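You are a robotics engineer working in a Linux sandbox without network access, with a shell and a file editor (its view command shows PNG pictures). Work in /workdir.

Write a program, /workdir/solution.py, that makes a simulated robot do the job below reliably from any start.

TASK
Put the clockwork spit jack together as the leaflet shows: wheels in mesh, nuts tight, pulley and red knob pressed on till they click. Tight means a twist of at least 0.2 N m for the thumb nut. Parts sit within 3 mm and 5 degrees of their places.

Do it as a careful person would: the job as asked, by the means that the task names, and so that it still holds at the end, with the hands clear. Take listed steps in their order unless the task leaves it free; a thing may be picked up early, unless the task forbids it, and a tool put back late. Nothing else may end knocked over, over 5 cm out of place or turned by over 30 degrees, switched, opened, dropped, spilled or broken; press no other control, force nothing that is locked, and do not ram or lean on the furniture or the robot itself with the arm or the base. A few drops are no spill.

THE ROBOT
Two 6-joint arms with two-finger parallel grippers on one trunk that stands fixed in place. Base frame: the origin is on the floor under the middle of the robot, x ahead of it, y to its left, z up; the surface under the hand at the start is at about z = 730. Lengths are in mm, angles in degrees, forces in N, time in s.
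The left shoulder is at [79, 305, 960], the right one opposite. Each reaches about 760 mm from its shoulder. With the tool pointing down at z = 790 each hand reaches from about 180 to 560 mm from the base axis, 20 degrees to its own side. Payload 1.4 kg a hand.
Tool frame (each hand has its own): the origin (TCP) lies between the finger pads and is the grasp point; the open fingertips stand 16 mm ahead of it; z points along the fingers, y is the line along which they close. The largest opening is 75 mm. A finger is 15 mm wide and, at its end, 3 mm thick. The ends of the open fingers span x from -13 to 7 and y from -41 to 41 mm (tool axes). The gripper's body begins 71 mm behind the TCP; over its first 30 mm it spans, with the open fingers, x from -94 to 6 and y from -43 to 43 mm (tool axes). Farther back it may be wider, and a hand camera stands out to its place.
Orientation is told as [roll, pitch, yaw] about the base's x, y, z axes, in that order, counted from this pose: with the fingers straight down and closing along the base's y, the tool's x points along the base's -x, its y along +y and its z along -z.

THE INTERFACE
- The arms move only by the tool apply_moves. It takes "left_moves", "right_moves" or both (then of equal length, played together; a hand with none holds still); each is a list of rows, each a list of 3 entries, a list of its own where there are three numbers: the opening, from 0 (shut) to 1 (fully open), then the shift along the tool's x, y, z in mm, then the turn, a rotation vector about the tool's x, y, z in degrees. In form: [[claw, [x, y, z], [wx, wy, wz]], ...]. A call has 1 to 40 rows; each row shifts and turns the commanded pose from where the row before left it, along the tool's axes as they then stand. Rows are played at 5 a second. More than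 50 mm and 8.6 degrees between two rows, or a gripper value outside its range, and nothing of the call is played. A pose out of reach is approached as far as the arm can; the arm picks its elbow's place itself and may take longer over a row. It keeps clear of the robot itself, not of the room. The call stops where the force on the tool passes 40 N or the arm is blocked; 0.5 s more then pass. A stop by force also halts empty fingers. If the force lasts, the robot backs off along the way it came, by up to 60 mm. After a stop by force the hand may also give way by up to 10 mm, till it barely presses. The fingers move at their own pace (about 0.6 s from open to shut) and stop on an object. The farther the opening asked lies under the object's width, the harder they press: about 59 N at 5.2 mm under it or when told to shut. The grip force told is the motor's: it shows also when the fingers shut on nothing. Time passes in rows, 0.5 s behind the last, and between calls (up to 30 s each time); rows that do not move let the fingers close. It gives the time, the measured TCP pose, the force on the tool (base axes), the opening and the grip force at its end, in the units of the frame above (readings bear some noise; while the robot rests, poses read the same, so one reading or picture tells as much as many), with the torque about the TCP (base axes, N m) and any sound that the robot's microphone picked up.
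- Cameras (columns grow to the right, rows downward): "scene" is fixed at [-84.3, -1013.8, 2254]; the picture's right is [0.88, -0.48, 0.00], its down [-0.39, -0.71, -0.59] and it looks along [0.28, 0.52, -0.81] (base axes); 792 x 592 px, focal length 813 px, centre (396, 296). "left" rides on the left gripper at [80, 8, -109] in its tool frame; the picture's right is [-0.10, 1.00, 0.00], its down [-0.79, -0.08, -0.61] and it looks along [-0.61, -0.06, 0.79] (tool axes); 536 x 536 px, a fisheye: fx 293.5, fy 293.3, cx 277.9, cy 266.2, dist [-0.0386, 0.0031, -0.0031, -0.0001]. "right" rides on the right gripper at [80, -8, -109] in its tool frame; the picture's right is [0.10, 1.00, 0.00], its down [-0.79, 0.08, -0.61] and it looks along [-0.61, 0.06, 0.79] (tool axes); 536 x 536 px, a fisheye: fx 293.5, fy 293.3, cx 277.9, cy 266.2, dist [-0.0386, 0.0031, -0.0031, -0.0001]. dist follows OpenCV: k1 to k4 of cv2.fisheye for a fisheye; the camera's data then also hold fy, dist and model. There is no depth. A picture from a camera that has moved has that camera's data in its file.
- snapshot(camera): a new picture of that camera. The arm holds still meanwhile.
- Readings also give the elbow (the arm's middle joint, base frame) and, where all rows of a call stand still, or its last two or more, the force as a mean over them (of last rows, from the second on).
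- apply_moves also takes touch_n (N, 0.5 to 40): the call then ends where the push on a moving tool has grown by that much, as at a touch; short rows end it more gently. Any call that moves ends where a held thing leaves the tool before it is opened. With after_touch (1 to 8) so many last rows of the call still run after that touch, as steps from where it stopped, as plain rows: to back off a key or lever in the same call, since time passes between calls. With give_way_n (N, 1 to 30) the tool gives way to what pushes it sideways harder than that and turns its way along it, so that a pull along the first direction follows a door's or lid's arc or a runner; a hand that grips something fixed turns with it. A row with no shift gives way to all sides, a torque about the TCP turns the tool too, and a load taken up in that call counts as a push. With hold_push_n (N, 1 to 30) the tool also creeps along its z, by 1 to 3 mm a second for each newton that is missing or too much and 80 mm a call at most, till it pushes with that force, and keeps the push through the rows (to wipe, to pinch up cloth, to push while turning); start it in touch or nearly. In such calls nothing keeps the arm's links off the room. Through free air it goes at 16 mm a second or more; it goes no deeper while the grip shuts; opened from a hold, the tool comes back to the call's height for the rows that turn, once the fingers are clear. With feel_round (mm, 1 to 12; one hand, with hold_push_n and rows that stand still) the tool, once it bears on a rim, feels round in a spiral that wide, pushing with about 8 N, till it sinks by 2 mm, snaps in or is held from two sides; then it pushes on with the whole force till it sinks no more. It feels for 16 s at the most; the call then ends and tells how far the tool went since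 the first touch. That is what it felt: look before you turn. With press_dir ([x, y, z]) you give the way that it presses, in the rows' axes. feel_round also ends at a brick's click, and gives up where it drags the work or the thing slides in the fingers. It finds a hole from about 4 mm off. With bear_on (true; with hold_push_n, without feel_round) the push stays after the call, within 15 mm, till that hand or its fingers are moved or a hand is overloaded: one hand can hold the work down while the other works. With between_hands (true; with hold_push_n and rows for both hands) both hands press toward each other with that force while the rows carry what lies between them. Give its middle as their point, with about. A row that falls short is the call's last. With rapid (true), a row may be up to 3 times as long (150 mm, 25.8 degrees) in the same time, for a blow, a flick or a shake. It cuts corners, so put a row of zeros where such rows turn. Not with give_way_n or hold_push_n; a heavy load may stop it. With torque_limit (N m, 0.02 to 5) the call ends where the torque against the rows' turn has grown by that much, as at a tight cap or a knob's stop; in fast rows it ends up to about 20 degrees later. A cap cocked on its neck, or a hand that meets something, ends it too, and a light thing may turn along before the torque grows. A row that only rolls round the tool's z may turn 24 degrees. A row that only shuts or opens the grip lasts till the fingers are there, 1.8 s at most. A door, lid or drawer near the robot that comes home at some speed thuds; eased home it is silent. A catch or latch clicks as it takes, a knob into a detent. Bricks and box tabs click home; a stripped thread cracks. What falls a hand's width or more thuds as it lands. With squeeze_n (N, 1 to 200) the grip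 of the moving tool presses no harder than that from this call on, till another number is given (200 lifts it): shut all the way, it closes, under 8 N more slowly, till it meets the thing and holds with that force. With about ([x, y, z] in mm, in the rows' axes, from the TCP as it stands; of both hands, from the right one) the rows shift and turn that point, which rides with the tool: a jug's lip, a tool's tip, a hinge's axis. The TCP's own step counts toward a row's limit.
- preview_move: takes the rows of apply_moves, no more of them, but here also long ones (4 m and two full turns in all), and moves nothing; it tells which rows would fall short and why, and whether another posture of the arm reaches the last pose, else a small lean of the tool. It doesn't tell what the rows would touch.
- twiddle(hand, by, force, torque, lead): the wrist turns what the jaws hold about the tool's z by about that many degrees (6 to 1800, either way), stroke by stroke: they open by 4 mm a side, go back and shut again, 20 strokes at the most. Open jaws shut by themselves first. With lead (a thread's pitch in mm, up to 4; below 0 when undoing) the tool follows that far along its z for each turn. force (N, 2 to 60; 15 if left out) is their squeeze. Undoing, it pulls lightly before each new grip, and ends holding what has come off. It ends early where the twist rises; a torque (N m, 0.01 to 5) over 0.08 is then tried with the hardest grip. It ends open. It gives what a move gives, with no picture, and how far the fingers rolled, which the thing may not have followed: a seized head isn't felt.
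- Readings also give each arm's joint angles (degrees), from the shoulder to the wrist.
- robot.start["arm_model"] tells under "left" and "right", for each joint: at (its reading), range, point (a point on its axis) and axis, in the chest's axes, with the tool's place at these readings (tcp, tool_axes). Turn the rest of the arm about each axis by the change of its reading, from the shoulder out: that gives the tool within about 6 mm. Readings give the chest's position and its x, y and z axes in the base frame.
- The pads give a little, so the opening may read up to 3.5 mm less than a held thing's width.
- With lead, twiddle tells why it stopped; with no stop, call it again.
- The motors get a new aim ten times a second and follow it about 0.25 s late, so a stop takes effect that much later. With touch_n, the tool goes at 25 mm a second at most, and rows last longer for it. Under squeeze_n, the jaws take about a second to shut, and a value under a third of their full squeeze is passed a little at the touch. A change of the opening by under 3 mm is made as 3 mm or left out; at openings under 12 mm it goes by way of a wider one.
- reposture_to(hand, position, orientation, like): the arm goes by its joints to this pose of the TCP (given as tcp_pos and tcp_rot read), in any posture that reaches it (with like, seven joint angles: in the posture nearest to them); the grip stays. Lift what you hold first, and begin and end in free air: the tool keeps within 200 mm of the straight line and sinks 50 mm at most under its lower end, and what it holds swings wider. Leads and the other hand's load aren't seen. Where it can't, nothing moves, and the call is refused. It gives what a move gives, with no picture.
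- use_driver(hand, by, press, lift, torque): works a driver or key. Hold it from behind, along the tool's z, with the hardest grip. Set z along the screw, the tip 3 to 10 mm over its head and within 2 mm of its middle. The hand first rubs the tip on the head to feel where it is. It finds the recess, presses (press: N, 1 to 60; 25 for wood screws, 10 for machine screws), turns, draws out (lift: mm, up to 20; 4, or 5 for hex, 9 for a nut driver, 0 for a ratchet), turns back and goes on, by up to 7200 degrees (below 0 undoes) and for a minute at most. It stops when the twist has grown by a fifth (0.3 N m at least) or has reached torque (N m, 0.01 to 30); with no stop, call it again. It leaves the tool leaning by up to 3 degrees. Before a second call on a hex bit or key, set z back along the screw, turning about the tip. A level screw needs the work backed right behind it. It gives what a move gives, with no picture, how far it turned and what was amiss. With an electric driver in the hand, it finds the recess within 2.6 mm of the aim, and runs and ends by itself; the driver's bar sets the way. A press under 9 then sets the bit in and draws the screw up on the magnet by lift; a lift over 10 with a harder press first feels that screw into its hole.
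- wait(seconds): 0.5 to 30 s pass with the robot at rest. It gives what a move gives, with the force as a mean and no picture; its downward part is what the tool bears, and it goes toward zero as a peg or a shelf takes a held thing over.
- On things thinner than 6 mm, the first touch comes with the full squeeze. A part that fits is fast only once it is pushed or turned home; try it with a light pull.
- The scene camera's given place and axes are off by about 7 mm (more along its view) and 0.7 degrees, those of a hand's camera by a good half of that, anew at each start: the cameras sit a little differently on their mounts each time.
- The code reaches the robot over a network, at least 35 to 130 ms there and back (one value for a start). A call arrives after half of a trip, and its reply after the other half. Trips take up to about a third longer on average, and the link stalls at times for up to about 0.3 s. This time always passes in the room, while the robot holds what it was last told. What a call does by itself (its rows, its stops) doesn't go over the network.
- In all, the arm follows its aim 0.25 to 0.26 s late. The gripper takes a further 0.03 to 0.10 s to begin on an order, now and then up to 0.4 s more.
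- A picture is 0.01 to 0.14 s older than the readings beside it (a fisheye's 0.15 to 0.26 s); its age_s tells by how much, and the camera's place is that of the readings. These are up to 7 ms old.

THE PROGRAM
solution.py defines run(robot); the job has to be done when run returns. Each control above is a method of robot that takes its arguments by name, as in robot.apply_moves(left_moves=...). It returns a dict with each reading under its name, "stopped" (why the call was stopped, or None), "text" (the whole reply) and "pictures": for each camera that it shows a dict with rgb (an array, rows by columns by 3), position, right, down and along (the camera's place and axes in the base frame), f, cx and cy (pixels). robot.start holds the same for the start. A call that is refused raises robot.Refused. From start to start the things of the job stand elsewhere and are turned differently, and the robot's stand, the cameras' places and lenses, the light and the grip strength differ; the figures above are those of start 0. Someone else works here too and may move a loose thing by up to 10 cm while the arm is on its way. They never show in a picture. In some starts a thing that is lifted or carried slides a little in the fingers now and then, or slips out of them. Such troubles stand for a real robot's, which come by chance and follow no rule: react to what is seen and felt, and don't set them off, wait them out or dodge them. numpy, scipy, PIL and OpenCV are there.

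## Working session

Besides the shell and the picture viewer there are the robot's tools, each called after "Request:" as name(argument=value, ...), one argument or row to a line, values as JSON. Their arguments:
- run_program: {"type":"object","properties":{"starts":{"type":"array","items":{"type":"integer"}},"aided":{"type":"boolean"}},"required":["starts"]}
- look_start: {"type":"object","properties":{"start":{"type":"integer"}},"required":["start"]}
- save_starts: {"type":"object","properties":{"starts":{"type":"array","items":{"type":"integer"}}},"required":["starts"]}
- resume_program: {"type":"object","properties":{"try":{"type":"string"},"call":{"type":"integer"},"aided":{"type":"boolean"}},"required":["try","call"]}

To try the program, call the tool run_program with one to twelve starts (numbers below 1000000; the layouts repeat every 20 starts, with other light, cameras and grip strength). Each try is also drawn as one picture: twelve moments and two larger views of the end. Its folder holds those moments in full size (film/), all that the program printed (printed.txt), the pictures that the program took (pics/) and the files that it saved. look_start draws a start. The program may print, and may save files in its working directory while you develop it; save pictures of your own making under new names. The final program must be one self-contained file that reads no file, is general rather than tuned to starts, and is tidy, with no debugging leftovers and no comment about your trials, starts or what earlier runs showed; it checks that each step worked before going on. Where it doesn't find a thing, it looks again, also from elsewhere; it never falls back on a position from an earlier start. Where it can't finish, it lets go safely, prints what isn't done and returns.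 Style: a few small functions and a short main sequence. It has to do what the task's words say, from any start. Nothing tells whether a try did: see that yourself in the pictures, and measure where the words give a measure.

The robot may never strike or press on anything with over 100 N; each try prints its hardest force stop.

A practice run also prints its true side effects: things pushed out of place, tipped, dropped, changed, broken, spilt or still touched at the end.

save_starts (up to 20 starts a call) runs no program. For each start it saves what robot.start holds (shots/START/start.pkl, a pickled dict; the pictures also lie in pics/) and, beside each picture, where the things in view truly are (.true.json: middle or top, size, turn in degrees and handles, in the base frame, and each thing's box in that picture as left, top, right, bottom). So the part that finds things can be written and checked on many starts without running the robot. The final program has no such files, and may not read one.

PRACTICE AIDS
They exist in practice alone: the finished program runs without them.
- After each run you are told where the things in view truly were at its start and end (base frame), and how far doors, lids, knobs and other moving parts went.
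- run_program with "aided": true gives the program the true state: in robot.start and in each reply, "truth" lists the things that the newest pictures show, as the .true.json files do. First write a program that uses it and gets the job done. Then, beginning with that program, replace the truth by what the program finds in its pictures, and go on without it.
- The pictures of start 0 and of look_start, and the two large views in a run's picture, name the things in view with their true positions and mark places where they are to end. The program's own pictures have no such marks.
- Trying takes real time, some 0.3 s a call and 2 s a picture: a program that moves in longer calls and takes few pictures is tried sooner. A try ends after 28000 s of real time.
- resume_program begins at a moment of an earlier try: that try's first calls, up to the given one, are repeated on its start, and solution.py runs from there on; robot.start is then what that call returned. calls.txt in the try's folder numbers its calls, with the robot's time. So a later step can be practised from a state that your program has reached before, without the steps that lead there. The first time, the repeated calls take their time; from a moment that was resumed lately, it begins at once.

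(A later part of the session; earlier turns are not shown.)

```bash
cd /workdir; cat src/30_views.py src/40_arm.py src/50_fit.py
```

```text
# ---------------------------------------------------------------- pictures

class View:
    """A picture with the pose T of its camera; masks are the things that ride with the camera."""

    def __init__(self, picture, T=None):
        self.rgb = picture["rgb"]
        self.focal = np.array([picture["f"], picture.get("fy", picture["f"])])
        self.centre = np.array([picture["cx"], picture["cy"]])
        self.dist = picture.get("dist")
        axes = np.array([picture["right"], picture["down"], picture["along"]]).T
        self.told = pose(picture["position"], Rotation.from_matrix(axes).as_matrix())
        self.T = self.told if T is None else T
        self.masks = []

    @cached_property
    def slopes(self):
        return slopes_of(self.rgb)

    def tints(self):
        """Redness, yellowness, brightness and grain at each pixel, all as logarithms."""
        red, green, blue = cv2.split(np.log(cv2.GaussianBlur(self.rgb.astype(np.float32), (0, 0), 0.8) + 8))
        grain = cv2.GaussianBlur(np.log(np.sqrt(np.linalg.norm(self.slopes, axis=2)) + 1), (0, 0), 1.5)
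        return np.dstack([red - green - 0.38 * (green - blue), green - blue, (red + green + blue) / 3, grain])

    @property
    def eye(self):
        return self.T[:3, 3]

    def stretch(self, angle):
        return np.polyval([*self.dist[::-1], 1], angle * angle)

    def project(self, points):
        v = (points - self.eye) @ self.T[:3, :3]
        if self.dist is None:
            return v[..., :2] / v[..., 2:] * self.focal + self.centre
        side = np.maximum(np.hypot(v[..., 0], v[..., 1]), 1e-9)
        angle = np.minimum(np.arctan2(side, v[..., 2]), 1.5)
        return v[..., :2] * (angle * self.stretch(angle) / side)[..., None] * self.focal + self.centre

    def rays(self, pixels):
        flat = (pixels - self.centre) / self.focal
        if self.dist is None:
            return unit(np.concatenate([flat, np.ones_like(flat[..., :1])], -1)) @ self.T[:3, :3].T
        angle = bent = np.maximum(np.linalg.norm(flat, axis=-1, keepdims=True), 1e-9)
        for _ in range(5):
            angle = bent / self.stretch(angle)
        return np.concatenate([flat * np.sin(angle) / bent, np.cos(angle)], -1) @ self.T[:3, :3].T

    def inside(self, pixels, border=4):
        ok = ((pixels > border) & (pixels < np.array(self.rgb.shape[1::-1]) - border)).all(-1)
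        return ok if self.dist is None else ok & (np.linalg.norm(pixels - self.centre, axis=-1) < LENS_CIRCLE - border)

    def sees(self, points, blockers=()):
        """Which points are in the picture and not behind one of the blockers, which are (shape, pose) pairs."""
        ok = self.inside(self.project(points))
        far = np.linalg.norm(points - self.eye, axis=1)
        rays = (points - self.eye) / far[:, None]
        for shape, T in [(s, self.T @ M) for s, M in self.masks] + list(blockers):
            ok[ok] = shape.cast(T, self.eye, rays[ok])[0] > far[ok] - 0.8
        return ok

    def trace(self, shape, T, blockers=(), spacing=3.0):
        """Points on the visible edges of a thing, their pixels, the normals there, and the pixels moved per mm."""
        size = np.linalg.norm(carry(T, shape.middle) - self.eye) / self.focal[0]
        points, along = shape.outline(T, self.eye, spacing * size)
        ok = self.sees(points, [(shape, T), *blockers])
        points, along = points[ok], along[ok]
        pixels = self.project(points)
        rates = self.project(points + 0.01 * np.eye(3)[:, None]) * 100 - pixels * 100
        normals = unit(np.einsum("kni,nk->ni", rates, along))[:, ::-1] * [1, -1]
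        return points, pixels, normals, np.einsum("kni,ni->nk", rates, normals)

    def edges_near(self, pixels, normals, reach):
        """Along each normal: the offsets in pixels of like-turned edges, and how clear they are (0 to 1)."""
        steps = np.arange(-reach - 1, reach + 2.0)
        slopes = sample(self.slopes, pixels[:, None] + normals[:, None] * steps[:, None])
        twice = np.c_[normals[:, 0] ** 2 - normals[:, 1] ** 2, 2 * normals[:, 0] * normals[:, 1]]
        across = np.sqrt(np.maximum(2 * np.einsum("nsi,ni->ns", slopes, twice) - np.linalg.norm(slopes, axis=2), 0))
        before, here, after = across[:, :-2], across[:, 1:-1], across[:, 2:]
        peak = (here > before) & (here >= after)
        shift = 0.5 * (before - after) / np.minimum(before + after - 2 * here, -1e-6)
        return steps[1:-1] + np.where(peak, shift, 0), np.where(peak, here ** 2 / (here ** 2 + 4.0 ** 2), 0)

    def pull(self, shape, T, blockers, blur, about=None):
        """Normal equations for the step that lays a thing's edges on the picture's, and how many found one."""
        points, pixels, normals, rates = self.trace(shape, T, blockers)
        if len(points) < 4:
            return np.zeros((6, 6)), np.zeros(6), 0.0, 0
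        offsets, clear = self.edges_near(pixels, normals, int(3 * blur + 1))
        odds = clear * np.exp(-0.5 * (offsets / blur) ** 2)
        weight = odds.sum(1) / (odds.sum(1) + 0.25)
        miss = (odds * offsets).sum(1) / (odds.sum(1) + 1e-9)
        J = np.c_[rates, np.radians(np.cross(points - (T[:3, 3] if about is None else about), rates))]
        scaled = J.T * weight / (2 * blur) ** 2
        return scaled @ J, scaled @ miss, odds.max(1).sum(), len(points)


def slopes_of(rgb):
    """Squared colour slope at each pixel, as a vector at twice the slope's angle."""
    soft = cv2.GaussianBlur(rgb.astype(np.float32), (0, 0), 0.6)
    gx, gy = (cv2.Scharr(soft, -1, *way, scale=1 / 32) for way in ((1, 0), (0, 1)))
    return np.dstack([(gx * gx - gy * gy).mean(2), 2 * (gx * gy).mean(2)])


def sample(image, pixels):
    return cv2.remap(image, pixels.astype(np.float32), None, cv2.INTER_LINEAR, borderMode=cv2.BORDER_REPLICATE)
# ---------------------------------------------------------------- the arms

JOINTS = [0, 1, 3, 4, 5, 6]
FRICTION = np.array([0.35, 0.95, 0.45, 0.45, 0.4, 0.45])    # degrees that a joint trails its command
PLAY = np.array([0.2, 0.05, 0.0, 0.0, 0.06, 0.03])          # degrees that a link trails its motor
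SAG = np.array([0.0, 0.055, 0.06, 0.35, 0.45, 0.0])         # degrees that a joint gives to each N m
STIFFNESS = np.radians([80, 80, 80, 10, 10, 10])            # N m for each degree that a joint is off its command
STRETCH = 16    # degrees that the elbow stays bent
TRUNK = nudged(np.eye(4), np.array([0, 0, 0, 0, -0.66, 0]), 960 * UP)    # the trunk leans back a little, which no reading tells


class Stuck(Exception):
    """A step that cannot be done as things stand."""


class Arm:
    """One arm, steered by true poses: fault holds its joint offsets and its camera's place on the mount."""

    def __init__(self, robot, side):
        self.robot, self.side = robot, side
        model, chest = robot.start["arm_model"][side], robot.start["chest position"]
        self.zero, self.limits = np.array(model["at"])[JOINTS], np.array(model["range"])[JOINTS]
        self.pivots, self.axes = carry(TRUNK, np.add(model["point"], chest))[JOINTS], unit(model["axis"] @ TRUNK[:3, :3].T)[JOINTS]
        self.tip = TRUNK @ pose(np.add(model["tcp"], chest), Rotation.from_matrix(np.transpose(model["tool_axes"])).as_matrix())
        self.base = self.pivots[0]
        self.fault, self.slack, self.q, self.claw = np.zeros(12), np.zeros(6), self.zero, 1.0
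        self.load = np.zeros(3), np.zeros(3)    # a force that the hand exerts, and the point of the tool where it acts
        self.note(robot.start)
        self.slack, self.lead, self.bias, self.aim = np.zeros(6), np.zeros(6), np.zeros(6), self.q
        self.picture = robot.start["pictures"][side]
        self.lens = inverse(self.chain(self.q)[0]) @ TRUNK @ View(self.picture).told

    @property
    def joints(self):
        return self.q + self.slack

    @property
    def empty(self):
        return self.width < 1.5

    def chain(self, q):
        """The tool's pose at these joint angles, with each joint's axis and a point on it."""
        R, shift, axes, pivots = np.eye(3), np.zeros(3), np.zeros((6, 3)), np.zeros((6, 3))
        for i, angle in enumerate(np.radians(q - self.zero)):
            axes[i], pivots[i] = R @ self.axes[i], R @ self.pivots[i] + shift
            R = R @ cv2.Rodrigues(self.axes[i] * angle)[0]
            shift = pivots[i] - R @ self.pivots[i]
        return pose(shift, R) @ self.tip, axes, pivots

    def rates(self, q, point=None):
        """The tool's pose, and how a point riding with it shifts and turns for a degree of each joint."""
        T, axes, pivots = self.chain(q)
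        return T, np.vstack([np.radians(np.cross(axes, (T[:3, 3] if point is None else point) - pivots)).T, axes.T])

    def bend(self, q, fault):
        """How much farther the joints truly stand than they read."""
        T, axes, pivots = self.chain(q)
        middles = np.vstack([pivots[:1], (pivots[1:-1] + pivots[2:]) / 2, [carry(T, [-40, 0, -90])]])
        weights = np.triu(np.tile([0, 1.4, 1.0, 0.45, 0.4, 0.7], (6, 1))) * 9.81e-3
        arms = weights @ middles - weights.sum(1)[:, None] * pivots
        return fault[:6] + SAG * (axes[:, 1] * arms[:, 0] - axes[:, 0] * arms[:, 1])

    def tool(self, q=None, fault=None):
        q = self.joints if q is None else q
        return self.chain(q + self.bend(q, self.fault if fault is None else fault))[0]

    def mount(self, fault=None):
        return nudged(self.lens, (self.fault if fault is None else fault)[6:])

    def joints_for(self, poses):
        """The joint angles at which the chain ends in each of the poses."""
        (e1, n, _, _, e5, e6), (p1, p2, p3, p4, p5, p6) = self.axes, self.pivots
        wrist, M = p6 + e6 * ((p5 - p6) @ e6), poses @ inverse(self.tip)
        goal = M[:, :3, :3] @ wrist + M[:, :3, 3]
        yaw = spun(e1, wrist - p1, goal - p1)
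        goal, ahead, aside = (spin(e1, -yaw, v) for v in (goal - p1, M[:, :3, :3] @ e6, M[:, :3, :3] @ e5))
        pitch = spun(n, e5, np.cross(n, ahead) * np.sign(np.cross(n, e6) @ e5))
        lean = spun(e5, e6, spin(n, -pitch, ahead))
        roll = spun(e6, e5, spin(e5, -lean, spin(n, -pitch, aside)))
        upper, fore, span = (v - (v @ n)[..., None] * n for v in (p3 - p2, p4 - p3, goal + p1 - p2 - spin(n, pitch, wrist - p4)))
        cosine = ((span ** 2).sum(1) - upper @ upper - fore @ fore) / (2 * np.linalg.norm(upper) * np.linalg.norm(fore))
        elbow = np.degrees(np.arccos(np.clip(cosine, -1, 1))) * np.sign(spun(n, upper, fore)) - spun(n, upper, fore)
        shoulder = spun(n, upper + spin(n, elbow, fore), span)
        return wrap(self.zero + np.c_[yaw, shoulder, elbow, pitch - shoulder - elbow, lean, roll])

    def ease(self, poses):
        """By how many degrees the joints keep off their limits at each of these true poses."""
        q = self.joints_for(poses) - self.fault[:6] - SAG * [0, 5, 3, 1, 0, 0]
        return np.minimum(q - self.limits[:, 0] - [0, 0, STRETCH, 0, 0, 0], self.limits[:, 1] - q).min(1)

    def solve(self, T):
        """The readings at which the tool truly stands at T."""
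        if self.ease(T[None])[0] < 0:
            raise Stuck("a pose is out of reach")
        q = self.joints_for(T[None])[0]
        here, J = self.rates(q)
        q = q + np.linalg.solve(J.T @ J + 0.01 * np.eye(6), J.T @ gap(T, here))
        return q - self.bend(q, self.fault)

    def note(self, reply):
        """Takes in the readings of a reply."""
        self.reply = reply
        read = TRUNK @ pose(reply[self.side + "_tcp_pos"],
                            Rotation.from_euler("xyz", reply[self.side + "_tcp_rot"], degrees=True).as_matrix() @ FINGERS_DOWN)
        rough = np.array(reply[self.side + "_joint angles"])[JOINTS]
        here, J = self.rates(rough)
        self.shift_to(rough + np.linalg.solve(J.T @ J + np.eye(6), J.T @ gap(read, here)))
        self.width = reply[self.side + "_gripper_width"]
        self.force = np.array(reply[self.side + "_wrist_force"])

    def shift_to(self, q):
        self.slack = np.clip(self.slack - (q - self.q), -PLAY, PLAY)
        self.q = q

    def play(self, aims, claw=None, **options):
        """Commands these joint angles one after the other; gives why the arm stopped, if it did."""
        self.claw = self.claw if claw is None else claw
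        rows, last = [], self.chain(self.aim)[0]
        for T in (self.chain(q)[0] for q in aims):
            step = gap(T, last)
            count = int(max(np.linalg.norm(step[:3]) / 48, np.linalg.norm(step[3:]) / 8.2)) + 1
            for _ in range(count):
                rows.append([self.claw, *((step.reshape(2, 3) / count) @ last[:3, :3]).tolist()])
                last = nudged(last, step / count)
        for first in range(0, len(rows), 40):
            self.note(self.robot.apply_moves(**{self.side + "_moves": rows[first:first + 40]}, **options))
            if self.reply["stopped"]:
                break
        self.aim = self.q if self.reply["stopped"] else aims[-1]
        return self.reply["stopped"]

    def effort(self, q):
        """How far the command has to lie beyond the joints for the hand to exert its force."""
        force, point = self.load
        T, axes, pivots = self.chain(q)
        return np.cross(axes, carry(T, point) - pivots) @ force / 1000 / STIFFNESS

    def follow(self, path, claw=None, free=False, **options):
        """Leads the links along a path of joint angles, each command ahead by the joint's friction; in free air it learns from the miss."""
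        here, lead, aims = self.joints, self.lead, []
        for q in path:
            way = np.clip((q - here) / 0.08, -1, 1)
            lead = lead * (1 - np.abs(way)) + way * (FRICTION + PLAY)
            aims.append(q + lead + self.bias + self.effort(q))
            here = q
        self.lead, stopped = lead, self.play(aims, claw, **options)
        if free and not stopped:
            self.bias = np.clip(self.bias + 0.4 * (here - self.joints), -3, 3)
        return stopped

    def line(self, T, step=30.0, start=None, about=np.zeros(3)):
        """Joint angles along the way to T on which a point of the tool goes straight."""
        here, T = (X @ pose(about) for X in (self.tool() if start is None else start, T))
        way = gap(T, here)
        count = int(max(np.linalg.norm(way[:3]), 5 * np.linalg.norm(way[3:])) / step) + 1
        return [self.solve(nudged(here, way * k / count) @ pose(-about)) for k in range(1, count + 1)]

    def move(self, T, step=30.0, claw=None, **options):
        return self.follow(self.line(T, step), claw, **options)

    def settle(self, T, within=0.5, about=np.zeros(3), tries=4):
        """Repeats the command till a point of the tool rests near its place; gives what is still missing."""
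        for k in range(tries + 1):
            miss = carry(T, about) - carry(self.tool(), about)
            if k == tries or np.linalg.norm(miss * [1, 1, 0.5]) < within:
                return miss
            self.follow([self.solve(T)] * 2, free=True)

    def grip(self, opening, **options):
        """Sets the fingers' opening (mm) with the arm at rest."""
        self.play([self.aim], float(np.clip(opening / 75, 0, 1)), **options)

    def look(self):
        return self.own(View(self.robot.snapshot(camera=self.side)["pictures"][self.side]), self.joints, self.width)

    def imagine(self, T):
        """The view from a pose of the tool, to tell what it would show."""
        view = self.own(View(self.picture), self.joints, 75)
        view.T = T @ self.mount()
        return view

    def own(self, view, q, width):
        """Places a view that this arm took at the given readings."""
        view.arm, view.q, view.width, view.T = self, q, width, self.tool(q) @ self.mount()
        view.masks = [(shape, inverse(self.mount())) for shape in (PALM, fingers(round(width), 0.7))]
        return view
# ---------------------------------------------------------------- fitting

LOOSE = np.array([20, 20, 20, 10, 10, 10.0])


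def fit(shape, T, views, spread=LOOSE, blurs=(4, 3, 2, 1.5, 1, 1, 0.7), blockers=()):
    """Lays a thing's edges on those in the views, from a guess that is good to spread (mm and degrees).

    Gives the pose, the share of its edges that were found, and the information on the pose."""
    guess, trust = T, np.diag(1 / np.square(spread)) if np.ndim(spread) == 1 else spread
    for blur in blurs:
        H, g, found, count = (sum(x) for x in zip(*[v.pull(shape, T, blockers, blur) for v in views]))
        T = nudged(T, np.linalg.solve(H + trust, g + trust @ gap(guess, T)))
    return T, found / max(count, 20), H


def trust_about(T, about, spread):
    """The information on a pose T whose doubts are given at another pose, in the axes of that one."""
    A = np.kron(np.eye(2), about[:3, :3].T) @ lever(about[:3, 3] - T[:3, 3])
    return A.T / np.square(spread) @ A


def top_view(view, low, high, z, size):
    """The picture as it lies on a level plane, with x along rows and y along columns; and the plane's points."""
    grid = np.stack(np.meshgrid(np.arange(low[0], high[0], size), np.arange(low[1], high[1], size), [z], indexing="ij"), -1)[:, :, 0]
    return sample(view.rgb, view.project(grid)), grid
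```

```bash
cd /workdir; cat src/55_calib.py src/57_find.py
```

```text
# ---------------------------------------------------------------- calibration

FAULT_SPREAD = np.array([1.0, 0.8, 0.8, 2.5, 2.0, 2.5, 3.0, 3.0, 4.5, 0.45, 0.45, 0.45])
WOBBLE = np.array([0.5, 0.5, 0.5, 0.08, 0.08, 0.08])    # of a calibrated camera's pose
Sighting = namedtuple("Sighting", "view thing seen information")    # seen is the thing's pose in the camera's axes


def find_mount(arm, views):
    """Finds the camera's place on its mount from the fingers, which the views show at several openings."""
    trust, best = np.diag(FAULT_SPREAD[6:] ** -2), (0, None, None)
    for offset in [np.zeros(3), *np.eye(3) * 5, *np.eye(3) * -5]:
        T = pose(offset)
        for blur in (4, 3, 2, 1.5, 1, 0.7):
            pulls = []
            for view in views:
                view.T, view.masks = arm.lens, []
                pulls.append(view.pull(fingers(round(view.width)), T, [(PALM, T)], blur))
            H, g, found, _ = (sum(x) for x in zip(*pulls))
            A = lever(arm.lens[:3, 3])
            T = nudged(T, np.linalg.solve(H / 4 + A.T @ trust @ A, g / 4 - A.T @ trust @ A @ gap(T, np.eye(4))))
        best = max(best, (found, gap(inverse(T) @ arm.lens, arm.lens), np.linalg.inv(A).T @ H @ np.linalg.inv(A) / 4), key=lambda b: b[0])
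    arm.fault[6:], arm.mount_seen = best[1], best[1:]


def find_frame(view):
    """The frame's pose from its black plate, with no guess to start from; and how well it fits."""
    picture, grid = top_view(view, (150, -520), (860, 520), MAT_TOP + PLATE, 3.0)
    shown = view.sees(grid.reshape(-1, 3)).reshape(grid.shape[:2])
    dark = (picture.max(2) < 0.42 * np.percentile(picture.max(2)[shown], 85)) & shown
    dark = cv2.morphologyEx(dark.astype(np.uint8), cv2.MORPH_CLOSE, np.ones((3, 3)))
    dark = cv2.morphologyEx(dark, cv2.MORPH_OPEN, cv2.getStructuringElement(cv2.MORPH_ELLIPSE, (7, 7)))
    best = (None, 0.0, None)
    for contour in cv2.findContours(dark, cv2.RETR_EXTERNAL, cv2.CHAIN_APPROX_SIMPLE)[0]:
        box = cv2.boxPoints(cv2.minAreaRect(contour))[:, ::-1] * 3.0 + grid[0, 0, :2]
        short, long = sorted(np.diff(box[:3], axis=0), key=np.linalg.norm)
        if 170 < np.linalg.norm(long) < 270 and 85 < np.linalg.norm(short) < 155:
            for yaw in heading(long) + np.array([0, 180]):
                guess = pose([*box.mean(0), MAT_TOP], turn(UP, yaw))
                tried = fit(FRAME, guess, [view], np.array([20, 20, 20, 4, 4, 6]), (6, 5, 4, 3, 3, 2, 2, 1.5, 1, 1, 0.7))
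                best = max(best, tried, key=lambda b: b[1])
    return best


def calibrate(arms, sightings):
    """Finds each arm's fault, and where the sighted things stand; they are taken to be level."""
    things, size = list(dict.fromkeys(s.thing for s in sightings)), len(FAULT_SPREAD)
    for turns in range(6):
        H = np.diag(np.r_[np.tile(FAULT_SPREAD ** -2, len(arms)), np.full(3 * len(things), 0.01)])
        g, misses = -H @ np.r_[np.concatenate([arm.fault for arm in arms]), np.zeros(3 * len(things))], []
        for k, arm in enumerate(arms):
            mount = slice(size * k + 6, size * k + 12)
            H[mount, mount] += arm.mount_seen[1]
            g[mount] += arm.mount_seen[1] @ (arm.mount_seen[0] - arm.fault[6:12])
        for view, thing, seen, information in sightings:
            arm, k = view.arm, size * arms.index(view.arm)
            arm.own(view, view.q, view.width)
            A, J = lever(thing.T[:3, 3] - view.eye), np.zeros((6, len(g)))
            tool, J[:, k:k + 6] = arm.rates(view.q + arm.bend(view.q, arm.fault), thing.T[:3, 3])
            J[:, k + 6:k + 12] = A @ np.kron(np.eye(2), tool[:3, :3])
            J[[0, 1, 5], size * len(arms) + 3 * things.index(thing) + np.arange(3)] = -1
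            weight = np.linalg.inv(np.linalg.inv(information + 1e-4 * np.eye(6)) + A * WOBBLE ** 2 @ A.T)
            miss = gap(thing.T, view.T @ seen)
            misses.append(miss @ weight @ miss)
            weight /= 1 + misses[-1] / max(15, 2 * np.median(misses)) if turns else 1
            H, g = H + J.T @ weight @ J, g + J.T @ weight @ miss
        steps = np.split(np.linalg.solve(H, g), [size * len(arms)])
        for arm, step in zip(arms, steps[0].reshape(-1, size)):
            arm.fault = arm.fault + step
        for thing, (x, y, yaw) in zip(things, steps[1].reshape(-1, 3)):
            thing.T = nudged(thing.T, np.array([x, y, 0, 0, 0, yaw]))
    return np.array(misses)


def sightings_of(thing, views, blockers=(), spread=np.array([3, 3, 3, 1, 1, 1.0]), blurs=(3, 2, 1.5, 1, 0.7, 0.7)):
    """Where each of the views that show a thing well has it."""
    fits = [(view, *fit(thing.shape, thing.T, [view], spread, blurs, blockers)) for view in views]
    return [Sighting(view, thing, inverse(view.T) @ T, information) for view, T, score, information in fits if score > 0.4]


def find_mat(views, near):
    """The mat's pose from its pale top; its middle lies near the given point."""
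    votes = 0
    for view in views:
        picture, grid = top_view(view, (250, -700), (850, 700), MAT_TOP, 5.0)
        shown = view.sees(grid.reshape(-1, 3)).reshape(grid.shape[:2])
        paleness = picture[..., 2] / (picture[..., 0] + 20.0)
        wood, pale = np.percentile(paleness[shown], [25, 85])
        votes = votes + shown * np.sign(paleness - (wood + pale) / 2) * (picture.max(2) > 70)
    inner, outer = (cv2.boxFilter(np.sign(votes), -1, size, normalize=False) for size in ((177, 49), (183, 55)))
    T = pose(grid.reshape(-1, 3)[np.where(np.linalg.norm(grid - near, axis=2) < 150, 4 * inner - 3 * outer, -np.inf).argmax()])
    return fit(MAT_SHAPE, T, views, np.array([10, 10, 0.01, 0.01, 0.01, 2]), (8, 6, 5, 4, 3, 2, 2, 1.5))


def steadied(view, mat):
    """The view, placed as the mat and its pegs have it."""
    T = fit(mat.shape, mat.T, [view], trust_about(mat.T, view.T, 1.5 * WOBBLE), (4, 3, 2, 1.5, 1))[0]
    view.T = mat.T @ inverse(T) @ view.T
    return view
# ---------------------------------------------------------------- telling the parts apart

# For each stuff, the mean of its tints against the mat's, and their spread.
TINTS = np.array([[(0.01, 0.66, -0.94, 1.8), (0.04, 0.17, 0.42, 0.7)], [(0.03, 0.04, -0.56, 2.1), (0.03, 0.10, 0.35, 0.6)],
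                  [(0.05, 0.06, -1.70, 2.0), (0.08, 0.14, 0.37, 0.7)], [(-0.04, -0.19, -1.5, 1.3), (0.03, 0.06, 0.45, 0.7)],
                  [(0.48, 0.47, -1.28, 2.1), (0.10, 0.15, 0.30, 0.6)], [(0.11, 0.46, -0.99, 2.2), (0.04, 0.14, 0.42, 0.7)],
                  [(0.10, 0.44, -0.49, 1.4), (0.03, 0.06, 0.29, 0.6)], [(0.85, 0.06, -1.11, 2.4), (0.22, 0.09, 0.39, 0.6)],
                  [(0.00, 0.01, -0.10, 0.8), (0.02, 0.04, 0.25, 0.35)], [(0.11, 0.32, -0.42, 0.85), (0.04, 0.05, 0.24, 0.35)]], np.float32)
CELL, HALF, SHIFT = 1.6, 50, 8    # the maps' cell in mm, their half width in cells, and how many cells a match may shift
FACE_AREA = 8.0                   # square millimetres of face that count like one millimetre of edge


def white_of(views, mat):
    """The mat's tints in the pictures of one camera."""
    points = carry(mat.T, [[x, y, 0] for x in range(-110, 111, 20) for y in range(-430, 431, 20)])
    tints = np.concatenate([sample(view.tints(), view.project(points)[None])[0][view.sees(points)] for view in views])
    return np.median(tints, 0) * np.float32([1, 1, 1, 0])


@lru_cache(40)
def stuffs_in(view):
    """For every other pixel, how much speaks for each stuff, from -1 to 1; last, how likely it isn't mat or table."""
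    tints = (view.tints() - view.arm.white)[::2, ::2]
    odds = np.dstack([1 / np.prod((1 + ((tints - mean) / spread) ** 2 / 5) ** 3 * spread, 2) for mean, spread in TINTS])
    odds /= odds.sum(2, keepdims=True)
    clues = np.dstack([np.clip(np.log(odds[..., :MAT] + 1e-6) / 2.5 + 1, -1, 1), odds[..., :MAT].sum(2)])
    return (100 * clues).astype(np.int8)


def pick_out(image, pixels):
    column, row = np.clip(pixels.round().astype(int), 0, len(image) - 1).transpose(-1, *range(pixels.ndim - 1))
    return image[row, column]


def clutter(views, grid, bodies):
    """How surely something besides the bodies stands on each point of a level grid."""
    points = grid[:, :, None] + np.outer([-6, 6, 20, 34], UP)
    pixels, votes, voters = np.indices((268, 268)).T.reshape(-1, 2) * 2.0, 0, 0
    for view in views:
        free = view.sees(view.eye + 900 * view.rays(pixels), bodies[1:]).reshape(268, 268).astype(np.uint8)
        column, row = (view.trace(*bodies[0], spacing=1.5)[1] / 2).round().astype(int).T
        free[row, column] = 0
        at = view.project(points) / 2
        weight = pick_out(cv2.erode(free, np.ones((5, 5))), at) * np.clip((400 - np.linalg.norm(points - view.eye, axis=-1)) / 100, 0, 1)
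        votes, voters = votes + weight * pick_out(stuffs_in(view)[..., -1], at) / 100, voters + weight
    share = cv2.GaussianBlur(votes, (0, 0), 1.2) / (cv2.GaussianBlur(voters, (0, 0), 1.2) + 0.5)
    return cv2.GaussianBlur(np.maximum(share.max(2), 1.3 * share.mean(2)), (0, 0), 1)


def directions(step):
    """Unit vectors all round, about so many degrees apart."""
    tilts = np.linspace(0, 180, 2 * round(90 / step) + 1)
    return np.array([turn(UP, azimuth) @ turn([0, 1, 0], tilt)[:, 2] for tilt in tilts
                     for azimuth in np.linspace(0, 360, int(360 / step * np.sin(np.radians(tilt))) + 1, endpoint=False)])


SIGHTS = directions(14)


@cache
def attitudes(kind):
    """The axes that a part may have, closely enough for a first match."""
    step, spins = (8 if kind.shape.radius > 22 else 12), (1 if len(kind.spins) > 2 else 18 // len(kind.spins))
    upright = [turn(UP, yaw) for yaw in range(0, 360 // len(kind.spins), 5 if spins > 1 else 360)]
    return np.array(upright + [swing(UP, way) @ turn(UP, 20 * k) for way in directions(step)[1:] for k in range(spins)], np.float32)


@cache
def looks(kind):
    """From each of the SIGHTS: points on the part's edges and their directions, points on its faces and their stuffs, and what each counts."""
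    shape, found = kind.shape, []
    for way in SIGHTS:
        eye, step = shape.middle + 300 * way, shape.radius / 12
        points, along = shape.outline(np.eye(4), eye, step)
        shown = shape.cast(np.eye(4), eye, unit(points - eye))[0] > np.linalg.norm(points - eye, axis=1) - 0.8
        rays = unit(shape.middle + (np.indices((25, 25, 1)).T.reshape(-1, 3) - [12, 12, 0]) @ swing(UP, way).T * step - eye)
        depth, stuff = shape.cast(np.eye(4), eye, rays)
        edge, face = (np.flatnonzero(ok)[np.linspace(0, ok.sum() - 1, count).astype(int)] for ok, count in ((shown, 56), (stuff >= 0, 28)))
        found.append((np.vstack([points[edge], eye + rays[face] * depth[face, None]]), along[edge], stuff[face],
                      [shown.sum() * step / 56, (stuff >= 0).sum() * step ** 2 / 28 / FACE_AREA]))
    return [np.array(column, np.float32) for column in zip(*found)]


def evidence(view, centre, blockers):
    """On a level plane round the centre, what speaks for edges in eight directions and for each stuff."""
    picture, grid = top_view(view, centre[:2] - (HALF + 0.25) * CELL, centre[:2] + (HALF - 0.5) * CELL, centre[2], CELL / 2)
    slopes, grid = slopes_of(picture), grid[::2, ::2] + [CELL / 4, CELL / 4, 0]
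    angles = np.arange(8) * np.pi / 4
    across = np.maximum(2 * slopes @ np.float32([np.cos(angles), -np.sin(angles)]) - np.linalg.norm(slopes, axis=2, keepdims=True), 0)
    edges = cv2.GaussianBlur(across / (across + 3.5 ** 2), (0, 0), 1.0)[1::2, 1::2] / 2 + cv2.GaussianBlur(across / (across + 3.5 ** 2), (0, 0), 1.0)[::2, ::2] / 2
    edges = 2 * (edges - 0.7 * cv2.GaussianBlur(edges, (0, 0), 2.5)) - 0.2
    free = view.sees((1.2 * grid - 0.2 * view.eye).reshape(-1, 3), blockers).reshape(grid.shape[:2])
    return (np.dstack([60 * edges, 0.6 * pick_out(stuffs_in(view), view.project(grid) / 2)[..., :MAT]]) * free[..., None]).transpose(2, 0, 1).astype(np.int8, order="C")


def support(kind, poses, view, maps, centre):
    """For each pose and each level shift of it, how many millimetres of edge, or their worth in faces, bear it out."""
    R, eye = poses[:, :3, :3], view.eye.astype(np.float32)
    sights = (np.einsum("nji,nj->ni", R, eye - poses[:, :3, 3]) - kind.shape.middle) @ SIGHTS.T
    points, along, stuff, worth = (column[sights.argmax(1)] for column in looks(kind))
    rays, along = points @ R.transpose(0, 2, 1) + poses[:, None, :3, 3] - eye, along @ R.transpose(0, 2, 1)
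    slant = rays[..., :2] / rays[..., 2:]
    cells = np.clip((eye[:2] + slant * (centre[2] - eye[2]) - centre[:2]) / CELL + (HALF - SHIFT + 0.5), 0, 2 * (HALF - SHIFT) - 1).astype(int)
    along = along[..., :2] - slant[:, :along.shape[1]] * along[..., 2:]
    channel = np.c_[np.round(np.arctan2(along[..., 1], along[..., 0]) * 8 / np.pi) % 8, 8 + stuff].astype(int)
    windows = sliding_window_view(maps, (2 * SHIFT + 1,) * 2, (1, 2))[channel, cells[..., 0], cells[..., 1]]
    return sum(part.sum(1, dtype=np.int16) * (worth[:, k, None, None] / 60) for k, part in enumerate(np.split(windows, [along.shape[1]], 1)))


def matches(kind, centre, floors, maps):
    """The best few poses of a part that rests on one of the floors near the centre, with their support."""
    R = attitudes(kind)
    poses = np.tile(np.eye(4, dtype=np.float32), (len(floors), len(R), 1, 1))
    poses[..., :3, :3], poses[..., :2, 3] = R, centre[:2] - (R @ kind.shape.middle)[:, :2]
    poses[..., 2, 3] = np.subtract.outer(floors, (R[:, 2] @ kind.shape.corners.T).min(1))
    poses, scores = poses.reshape(-1, 4, 4), 0
    for k, (view, found) in enumerate(maps):
        scores = scores + np.concatenate([support(kind, part, view, found, centre) for part in np.array_split(poses, len(poses) // 300 + 1)])
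        best = np.argsort(-scores.max((1, 2)))[:max(30, len(poses) // (4 if k else 1))]
        poses, scores = poses[best], scores[best]
    shifts = np.transpose(np.unravel_index(scores.reshape(len(poses), -1).argmax(1), scores.shape[1:])) - SHIFT
    poses[:, :2, 3] += shifts * CELL
    return poses.astype(float), scores.max((1, 2)) / len(maps)


def best_views(views, point, count=6):
    """The views that show a point nearest and from the most sides."""
    around = point + 22 * np.vstack([np.eye(3), -np.eye(3)])
    merits = {view: view.sees(around).mean() ** 2 / np.linalg.norm(view.eye - point) ** 2 for view in views}
    chosen = []
    while len(chosen) < count and max(merits.values(), default=0) > 450 ** -2:
        chosen.append(max(merits, key=merits.get))
        merits = {view: merit * min(1, 0.5 + angle_between(view.eye - point, chosen[-1].eye - point) / 60) for view, merit in merits.items() if view not in chosen}
    return chosen
```

```bash
cd /workdir; cat src/60_bench.py src/65_plan.py src/70_handle.py src/75_seat.py
```

```text
# ---------------------------------------------------------------- what stands where, and ways round it

STRIDE = np.array([0.22, 0.22, 0.2, 0.16, 0.14, 0.13])    # rows for each degree of a joint


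class Thing:
    def __init__(self, shape, T, kind=None):
        self.shape, self.T, self.kind, self.seat = shape, T, kind, None

    @property
    def middle(self):
        return carry(self.T, self.shape.middle)

    @property
    def body(self):
        return self.shape, self.T


class Relief:
    """The height of whatever stands on each square millimetre of the table, also as if all things were fatter."""
    FAT, LOW, SIZE = np.array([0, 1, 2, 3, 5, 8, 12, 20], np.float32), np.array([150, -800]), np.array([750, 1600])

    def __init__(self, things):
        top = np.full(self.SIZE, TABLE_TOP, np.float32)
        for thing in things:
            points = carry(thing.T, thing.shape.skin(1.0 if thing.shape.radius < 200 else 2.0))
            np.maximum.at(top.reshape(-1), self.cells(points), points[:, 2])
        layers = [cv2.morphologyEx(top, cv2.MORPH_CLOSE, np.ones((4, 4)), anchor=(2, 2))]
        for grown in range(int(self.FAT[-1])):
            layers.append(cv2.dilate(layers[-1], cv2.getStructuringElement(cv2.MORPH_RECT if grown % 5 in (1, 3) else cv2.MORPH_CROSS, (3, 3))))
        self.tops = np.array([layers[int(fat)].reshape(-1) for fat in self.FAT])

    def cells(self, points):
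        i, j = (np.clip(points[..., k] - (self.LOW[k] - 0.5), 0, self.SIZE[k] - 1).astype(np.int32) for k in (0, 1))
        return i * self.SIZE[1] + j

    def room(self, poses, points):
        """How far the points keep off everything, at each of the poses."""
        rooms = []
        for part in np.array_split(poses.astype(np.float32), len(poses) // 200 + 1):
            placed = carry_all(part, points.astype(np.float32))
            cells = self.cells(placed)
            rooms.append(np.max([np.minimum((placed[..., 2] - top[cells]).min(1), fat) for top, fat in zip(self.tops, self.FAT)], 0))
        return np.concatenate(rooms)

    def hand_room(self, poses, opening, held=None):
        """The same for a hand with its load, which is a shape and its pose in the tool's axes."""
        tips, rest = hand_points(round(opening))
        if held:
            tips = np.vstack([tips, carry(held[1], held[0].skin(4.0))])
        return np.minimum(self.room(poses, tips), self.room(poses, rest) - 5)


@cache
def hand_points(opening):
    """Close-set points on the fingers' ends, and wide-set ones on the rest of the hand."""
    fine, coarse = fingers(opening).skin(3.5), np.vstack([fingers(opening).skin(9.0), WRIST.skin(16.0)])
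    return fine[fine[:, 2] > -14], coarse[(coarse[:, 2] < -14) & (coarse[:, 2] > -200)]


def apart(A, B):
    """About how far two hands at these poses are from each other."""
    points = np.vstack([fingers(75).skin(25.0), WRIST.skin(25.0)])
    return cdist(carry(A, points), carry(B, points)).min() - 8


def eased(arm, T):
    """T, or where the arm can't reach it the nearest pose drawn in and leaning outward."""
    outward = unit((T[:3, 3] - arm.base) * [1, 1, 0])
    tries = np.array([nudged(T, np.r_[-k * outward, np.cross(outward, UP) * k / 2]) for k in range(0, 80, 4)])
    return tries[np.argmax(arm.ease(tries) > 1)]


class Bench:
    """The robot's picture of the table."""

    def __init__(self, robot):
        self.robot, self.arms = robot, [Arm(robot, "left"), Arm(robot, "right")]
        self.mat, self.frame, self.things, self.known = Thing(MAT_SHAPE, pose([490, 0, MAT_TOP])), None, [], (None, None)

    def other(self, arm):
        return self.arms[arm is self.arms[0]]

    @property
    def seated(self):
        return [thing for thing in self.things if thing.seat]

    def jack(self):
        """The frame and what sits on it, as one shape."""
        return Shape(*[thing.shape.placed(inverse(self.frame.T) @ thing.T) for thing in [self.frame, *self.seated]])

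    def move_jack(self, T):
        shift = level(T, self.frame.T[2, 3]) @ inverse(self.frame.T)
        for thing in [self.frame, *self.seated]:
            thing.T = shift @ thing.T

    def relief(self, without=None):
        things = [self.mat, Thing(LEAFLET, self.mat.T), Thing(PLATFORM, pose())] + [t for t in self.things if t is not without]
        mark = b"".join(t.T.tobytes() for t in things)
        if self.known[0] != mark:
            self.known = mark, Relief(things)
        return self.known[1]

    def route(self, arm, goal, held, opening):
        """A free path of joint angles to the goal: straight if it can be, else over the top."""
        relief, here, other = self.relief(), arm.tool(), self.other(arm).tool()
        need = min(14, *relief.hand_room(np.array([here, goal]), opening, held) - 1.0)
        space = min(40, apart(here, other) - 3, apart(goal, other) - 3)
        perch = pose(arm.base + [330, 0, 40], leaning(0, 25))
        for between, height in product(([], [perch]), (0, 830, 860, 890, 920, 960, 1000)):
            try:
                over = [eased(arm, raised(T, max(0, height - T[2, 3]))) for T in (here, goal)]
                stops = [arm.joints, *arm.line(over[0], start=here)][:1 if over[0][2, 3] < here[2, 3] + 1 else None]
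                stops += [arm.solve(T) for T in between + over[1:]] + (arm.line(goal, start=over[1]) if over[1][2, 3] > goal[2, 3] + 1 else [])
            except Stuck:
                continue
            path = [q for a, b in zip(stops, stops[1:]) for q in np.linspace(a, b, int(np.abs(b - a) @ STRIDE) + 2)[1:]]
            poses = np.array([arm.tool(q) for a, b in zip(stops[:1] + path, path) for q in ((2 * a + b) / 3, (a + 2 * b) / 3, b)])
            if relief.hand_room(poses, opening, held).min() >= need and min(apart(T, other) for T in poses[::3]) >= space:
                return path
        raise Stuck("there is no free way for the hand")

    def go(self, arm, goal, held=None, opening=None):
        """Takes the hand to the goal through free air."""
        if apart(goal, self.other(arm).tool()) < 25:
            self.park(self.other(arm))
        for _ in range(3):
            path = self.route(arm, goal, held, max(arm.width, opening or 0))
            arm.follow(path + path[-1:], None if opening is None else opening / 75, free=True)
            if held and arm.empty:
                raise Stuck("the part has slipped out of the fingers")
            if np.linalg.norm(gap(arm.tool(), goal) * [1, 1, 1, 3, 3, 3]) < 25:
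                return
        raise Stuck("the arm doesn't get to its place")

    def park(self, arm):
        """Takes a hand out of the other's way, if it isn't there."""
        side = np.sign(arm.base[1])
        goal = pose([300, side * 470, 930], leaning(side * 20, 10))
        if np.linalg.norm(gap(arm.tool(), goal)) > 30:
            self.go(arm, goal)

    def look_at(self, arm, target, offset, roll=0):
        """Takes a picture of the target from as near as can be to the place that lies off it by offset."""
        inward, poses, costs = unit((arm.base - target) * [1, 1, 0]), [], []
        for pull, rise, twist, aside in product(range(0, 161, 40), (0, 40, 80), range(-120, 121, 30), (5, 20, 35)):
            eye = target + offset + pull * inward + rise * UP
            R = leaning(heading(-inward) + twist, 0)
            R = swing(R @ turn([0, 1, 0], aside - 36)[:, 2], unit(target - eye)) @ R
            poses.append(pose(eye - R @ arm.lens[:3, 3], R))
            costs.append(pull + 1.5 * rise + abs(aside - 20) + abs(twist - roll) / 3)
        poses, ease = np.array(poses), arm.ease(np.array(poses))
        order = [k for k in np.argsort(costs + 400 / np.maximum(ease, 1)) if ease[k] > 6][:60]
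        for T in poses[order][self.relief().hand_room(poses[order], 75) > 11][:5] if order else []:
            with suppress(Stuck):
                self.go(arm, T, opening=75)
                return arm.look()
        raise Stuck("the hand finds no place to look from")
# ---------------------------------------------------------------- choosing grasps

Move = namedtuple("Move", "arm grasp start end final cost")    # start and end are the part's poses
PICK_GAP, DROP_GAP = 13, 6    # by how much the fingers open wider than the part
TO_WRIST = unit(np.array([-44.0, 0, -215]))    # a push along this line doesn't bend the wrist
REGRASP = 4.0                 # what one more move costs


def hardship(arm, relief, kind, poses, spare, rise, upright):
    """How awkward each grasp of a part is at each of the poses."""
    tools = poses[None] @ np.array([grasp.T for grasp in kind.grasps])[:, None]
    cost = np.full(tools.shape[:2], np.inf)
    for width in {grasp.width for grasp in kind.grasps}:
        ok = np.array([grasp.width == width for grasp in kind.grasps])[:, None] & (tools[..., 2, 2] < -0.3) & (np.abs(tools[..., 2, 1]) < 0.55)
        ok[ok] = carry_all(tools[ok], WRIST.corners[::2])[..., 2].min(1) > TABLE_TOP + 6
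        ease = np.minimum(arm.ease(tools[ok]), arm.ease(pose([0, 0, rise]) @ tools[ok]) + 2)
        ok[ok] = ease > 4
        ease, room, tool = ease[ease > 4], relief.hand_room(tools[ok], width + spare), tools[ok]
        aslant = 1 - (tool[:, 2, :3] @ TO_WRIST) ** 2
        cost[ok] = np.where(room >= 0.9, (12 / ease) ** 2 + 2 / np.maximum(room, 0.9) + upright * aslant + 8 * tool[:, 2, 1] ** 2, np.inf)
    return cost


def choices(bench, relief, kind, poses, spare, rise, extra=0.0, upright=1.0):
    """For each arm and grasp: the cost at the best of some poses that do equally well, and that pose."""
    cost = np.concatenate([hardship(arm, relief, kind, poses, spare, rise, upright) for arm in bench.arms]) + extra
    return cost.min(1), poses[cost.argmin(1)]


def resting(shape, spot, R):
    """The pose in which a thing with these axes touches down with its middle over the spot."""
    middle = R @ shape.middle
    return pose([spot[0] - middle[0], spot[1] - middle[1], spot[2] - (shape.corners @ R[2]).min()], R)


def rests(kind, spots):
    """The ways to lay a part down on the spots: poses that do equally well, also a little tilted, and their extra costs."""
    axes = [turn(UP, yaw) for yaw in np.arange(0, 360 / len(kind.spins), 30)]
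    axes += [turn(UP, yaw) @ ON_EDGE for yaw in range(0, 360, 30) if kind.lying]
    tilts = (0, -12, 12) if kind.lying and kind is not pillar else (0,)
    for spot, R in product(spots, axes):
        spins = [spin[:3, :3] for spin in kind.spins if R[2, 2] > 0.5 or abs((R @ spin[:3, :3])[2, 1]) < 0.1 or kind is ratchet]
        yield (np.array([resting(kind.shape, spot, R @ spin @ turn([0, 1, 0], tilt)) for tilt in tilts for spin in spins]),
               np.repeat(np.abs(tilts) / 8, len(spins)))


def plan(bench, thing, goals, rise, spots):
    """The first move on the easiest way to bring a part to one of the goals, if need be by way of the spots."""
    kind, flaws = thing.kind, np.tile([grasp.flaw for grasp in thing.kind.grasps], 2)
    first, starts = choices(bench, bench.relief(), kind, thing.T @ kind.spins, PICK_GAP, 25)
    relief = bench.relief(without=thing)
    last, ends = choices(bench, relief, kind, np.concatenate([T @ kind.spins for T in goals]), DROP_GAP, rise, upright=1 if kind is frame else 25)
    onward, final = last, np.ones(len(last), bool)
    if (first + flaws + last).min() > 2.5 * REGRASP:
        stages = [(choices(bench, relief, kind, poses, DROP_GAP, 25, extra), choices(bench, relief, kind, poses[extra == 0], PICK_GAP, 25)[0])
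                  for poses, extra in rests(kind, spots())]
        for _ in range(3):
            for (put, poses), take in stages:
                cost = put + REGRASP + (take + flaws + onward).min()
                ends, final, onward = np.where((cost < onward)[:, None, None], poses, ends), final & (cost >= onward), np.minimum(cost, onward)
    best = np.argmin(first + flaws + onward)
    if not np.isfinite(first[best] + onward[best]):
        raise Stuck(f"no grasp brings the {kind.name} to its place")
    arm, grasp = divmod(best, len(kind.grasps))
    return Move(bench.arms[arm], kind.grasps[grasp], starts[best], ends[best], final[best], (first + flaws + onward)[best])


def free_spot(bench, wish, half, without=None):
    """The level place on the table or the mat, with these half sizes and room round it, that lies nearest to a wish."""
    top = bench.relief(without).tops[0].reshape(Relief.SIZE)[::2, ::2]
    cells = np.stack(np.indices(top.shape), -1) * 2.0 + Relief.LOW
    on_table = (np.abs(carry(inverse(bench.mat.T), np.dstack([cells, top]))[..., :2]) < TABLE_HALF - half).all(-1)
    window = np.ones(np.add(half, 1).astype(int))
    high, low = cv2.dilate(top, window), cv2.erode(top, window)
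    cost = np.where(on_table & (high - low < 1) & (high < MAT_TOP + 1), np.linalg.norm((cells - wish) * [1, 0.5], axis=-1), np.inf)
    best = np.unravel_index(cost.argmin(), cost.shape)
    return np.r_[cells[best], top[best]]
# ---------------------------------------------------------------- picking up and putting down

IN_HAND = np.array([2.0, 0.5, 1.0, 0.7, 1.0, 1.0])    # doubts on a part's pose just after it was taken, in the tool's axes


def bodies_near(bench, point, without=None, reach=110):
    return [t.body for t in bench.things if t is not without and np.linalg.norm(t.middle - point) < reach + t.shape.radius]


def bear(arm, thing, held, push=0.0):
    """Lets the hand bear a part's weight, less a downward push."""
    arm.load = (thing.kind.weight - push) * UP, carry(held, thing.shape.middle if push == 0 else np.zeros(3))


def between_pads(held, grasp):
    """A part's pose in the tool's axes once the pads have squared it."""
    held = pose(R=swing(held[:3, :3] @ grasp.T[:3, 1], np.array([0, 1.0, 0]))) @ held
    return pose([0, -carry(held, grasp.T[:3, 3])[1], 0]) @ held


def pick(bench, thing, move):
    """Takes a part up; gives its pose in the tool's axes."""
    arm, grasp, kind = move.arm, move.grasp, thing.kind
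    tool = move.start @ grasp.T
    bench.go(arm, raised(tool, 25), opening=grasp.width + PICK_GAP)
    view = arm.look()
    T, score, _ = fit(kind.shape, move.start, [view], np.array([4, 4, 0.8, 0.3, 0.3, 4]), blockers=bodies_near(bench, thing.middle, thing))
    say('pick', kind.name, arm.side, round(score, 2), gap(T, move.start)); snap(view, thing.middle, kind.shape.radius + 25, [(kind.shape, T)], f'pick {score:.2f}')
    thing.T = T = kind.nearest(T, move.start)
    tool = T @ grasp.T
    arm.settle(raised(tool, 12), 1.5)
    arm.move(tool, 4)
    say('at', arm.settle(tool, 1.5, tries=3), arm.bias)
    arm.grip(0, squeeze_n=60)
    if abs(arm.width + 1.5 - grasp.width) > 3.5:
        arm.grip(grasp.width + PICK_GAP)
        arm.move(raised(tool, 30))
        raise Stuck(f"the fingers missed the {kind.name}")
    held = between_pads(inverse(arm.tool()) @ T, grasp)
    bear(arm, thing, held)
    bench.things.remove(thing)
    arm.move(raised(tool, 25), 6)
    return in_hand(bench, arm, thing, held, arm.look(), IN_HAND)[0]


def in_hand(bench, arm, thing, held, view, spread):
    """Measures a held part's pose in the tool's axes; also gives how well it fits."""
    tool = view.T @ inverse(arm.mount())
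    T, score, H = fit(thing.shape, tool @ held, [view], trust_about(tool @ held, tool, spread))
    say('in hand', round(score, 2), gap(inverse(tool) @ T, held))
    snap(view, T[:3, 3], thing.shape.radius + 30, [(thing.shape, T)] + [t.body for t in bench.things if t.seat or t is bench.frame], f'hand {score:.2f}')
    return inverse(tool) @ T, score


def let_go(bench, arm, thing, held, rise=25):
    """Opens the fingers a little and lifts the hand off the part."""
    arm.load = np.zeros(3), np.zeros(3)
    arm.follow([arm.joints])
    thing.T = arm.tool() @ held
    bench.things.append(thing)
    arm.grip(arm.width + 2 + DROP_GAP)
    arm.move(raised(arm.tool(), rise), 6)


def put_down(bench, thing, move, held):
    """Sets a held part down on the table."""
    arm = move.arm
    bench.go(arm, raised(move.end, 20) @ inverse(held), (thing.shape, held))
    held = in_hand(bench, arm, thing, held, arm.look(), 3 * IN_HAND)[0]
    end = thing.kind.nearest(move.end, arm.tool() @ held)
    arm.move(raised(end, 8) @ inverse(held), 5)
    arm.move(raised(end, -4) @ inverse(held), 2)
    say('down', gap(arm.tool() @ held, end))
    let_go(bench, arm, thing, held)
# ---------------------------------------------------------------- putting parts on their pegs

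CATCH = 1.6    # how far off a peg's tip a bore still slips over it


def seat_pose(frame_pose, seat, yaw=0.0):
    return frame_pose @ pose([*seat.at, seat.height], turn(UP, yaw))


def find_jack(bench, view, blockers=()):
    """The frame's pose as one view shows it."""
    trust = trust_about(bench.frame.T, view.T, [1.5, 1.5, 1.5, 0.3, 0.3, 0.3])
    spread = np.linalg.inv(trust) + np.diag(np.square([5, 5, 0, 0, 0, 3]))
    T, score, _ = fit(bench.jack(), bench.frame.T, [view], np.linalg.inv(spread), (6, 4, 3, 2, 1.5, 1, 1, 0.7, 0.7), blockers)
    say('jack', round(score, 2), gap(T, bench.frame.T))
    bench.move_jack(T)
    return T


def hover(bench, arm, thing, held, goal, lead):
    """Hangs a held part over its peg; gives its pose in the tool's axes and the pose it is to end in."""
    place = inverse(bench.frame.T) @ goal
    bench.go(arm, raised(goal, lead + 9) @ inverse(held), (thing.shape, held))
    view = arm.look()
    goal = find_jack(bench, view, [(thing.shape, arm.tool() @ held)]) @ place
    held = in_hand(bench, arm, thing, held, view, IN_HAND / 2)[0]
    return held, thing.kind.nearest(goal, arm.tool() @ held)


def steer(arm, held, goal, offset, step=3.0):
    """Moves a held part toward an offset from its goal; gives the offset that it gets to."""
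    arm.move(pose(offset) @ goal @ inverse(held), step)
    return (arm.tool() @ held - goal)[:3, 3]


def tap_in(arm, held, tip):
    """Taps a part on its peg's tip, each time at the likeliest place not yet tried, till it slips over it."""
    grid = np.stack(np.meshgrid(*[np.arange(-6, 6.1, 0.5)] * 2), -1)
    odds, rim = 1 / (1 + (grid ** 2).sum(-1) / 8) ** 3, 0.0
    for _ in range(20):
        wish = grid.reshape(-1, 2)[cv2.GaussianBlur(odds, (0, 0), 2).argmax()]
        steer(arm, held, tip, [*wish, rim + 4])
        arm.settle(pose([*wish, rim + 3]) @ tip @ inverse(held), 1.0, held[:3, 3], 2)
        at = steer(arm, held, tip, [*wish, rim - 5], 2)
        if at[2] < rim - 2:
            at = steer(arm, held, tip, [*at[:2], rim - 8], 2)
        say('tap', wish, at, arm.force)
        if at[2] < min(rim, 0) - 4 and np.linalg.norm(at[:2]) < 6:
            return at
        rim = np.clip(at[2], -3, 3)
        odds *= 1 - 0.9 * np.exp(-((grid - at[:2]) ** 2).sum(-1) ** 2 / CATCH ** 4)
    raise Stuck("the part doesn't find its peg")


def slide_home(arm, held, goal, at):
    """Lowers a part along its peg, turning it to and fro where it catches."""
    for twist in (0, 8, -8, 16, -16, 0):
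        turned = goal @ pose(R=turn(UP, twist))
        for height in np.r_[np.arange(at[2] - 12, 6, -12), -4]:
            at = steer(arm, held, turned, [*at[:2] * 0.7, height])
            say('slide', twist, height, at, arm.force)
            if at[2] > height + 4:
                break
        if at[2] < 1.5:
            return
    raise Stuck("the part doesn't go home")


def sweep(bench, arm, thing, grip):
    """The longest run of free tool poses that go clockwise round a part, 10 degrees apart."""
    poses = np.array([thing.T @ pose(R=turn(UP, -angle)) @ grip for angle in range(0, 720, 10)])
    free = (arm.ease(poses) > 5) & (bench.relief(without=thing).hand_room(poses, 36) > 1.5)
    ends = np.flatnonzero(np.diff(np.r_[0, free, 0])).reshape(-1, 2)
    first, last = ends[np.diff(ends).argmax()]
    return poses[first:min(last, first + 24)]
```

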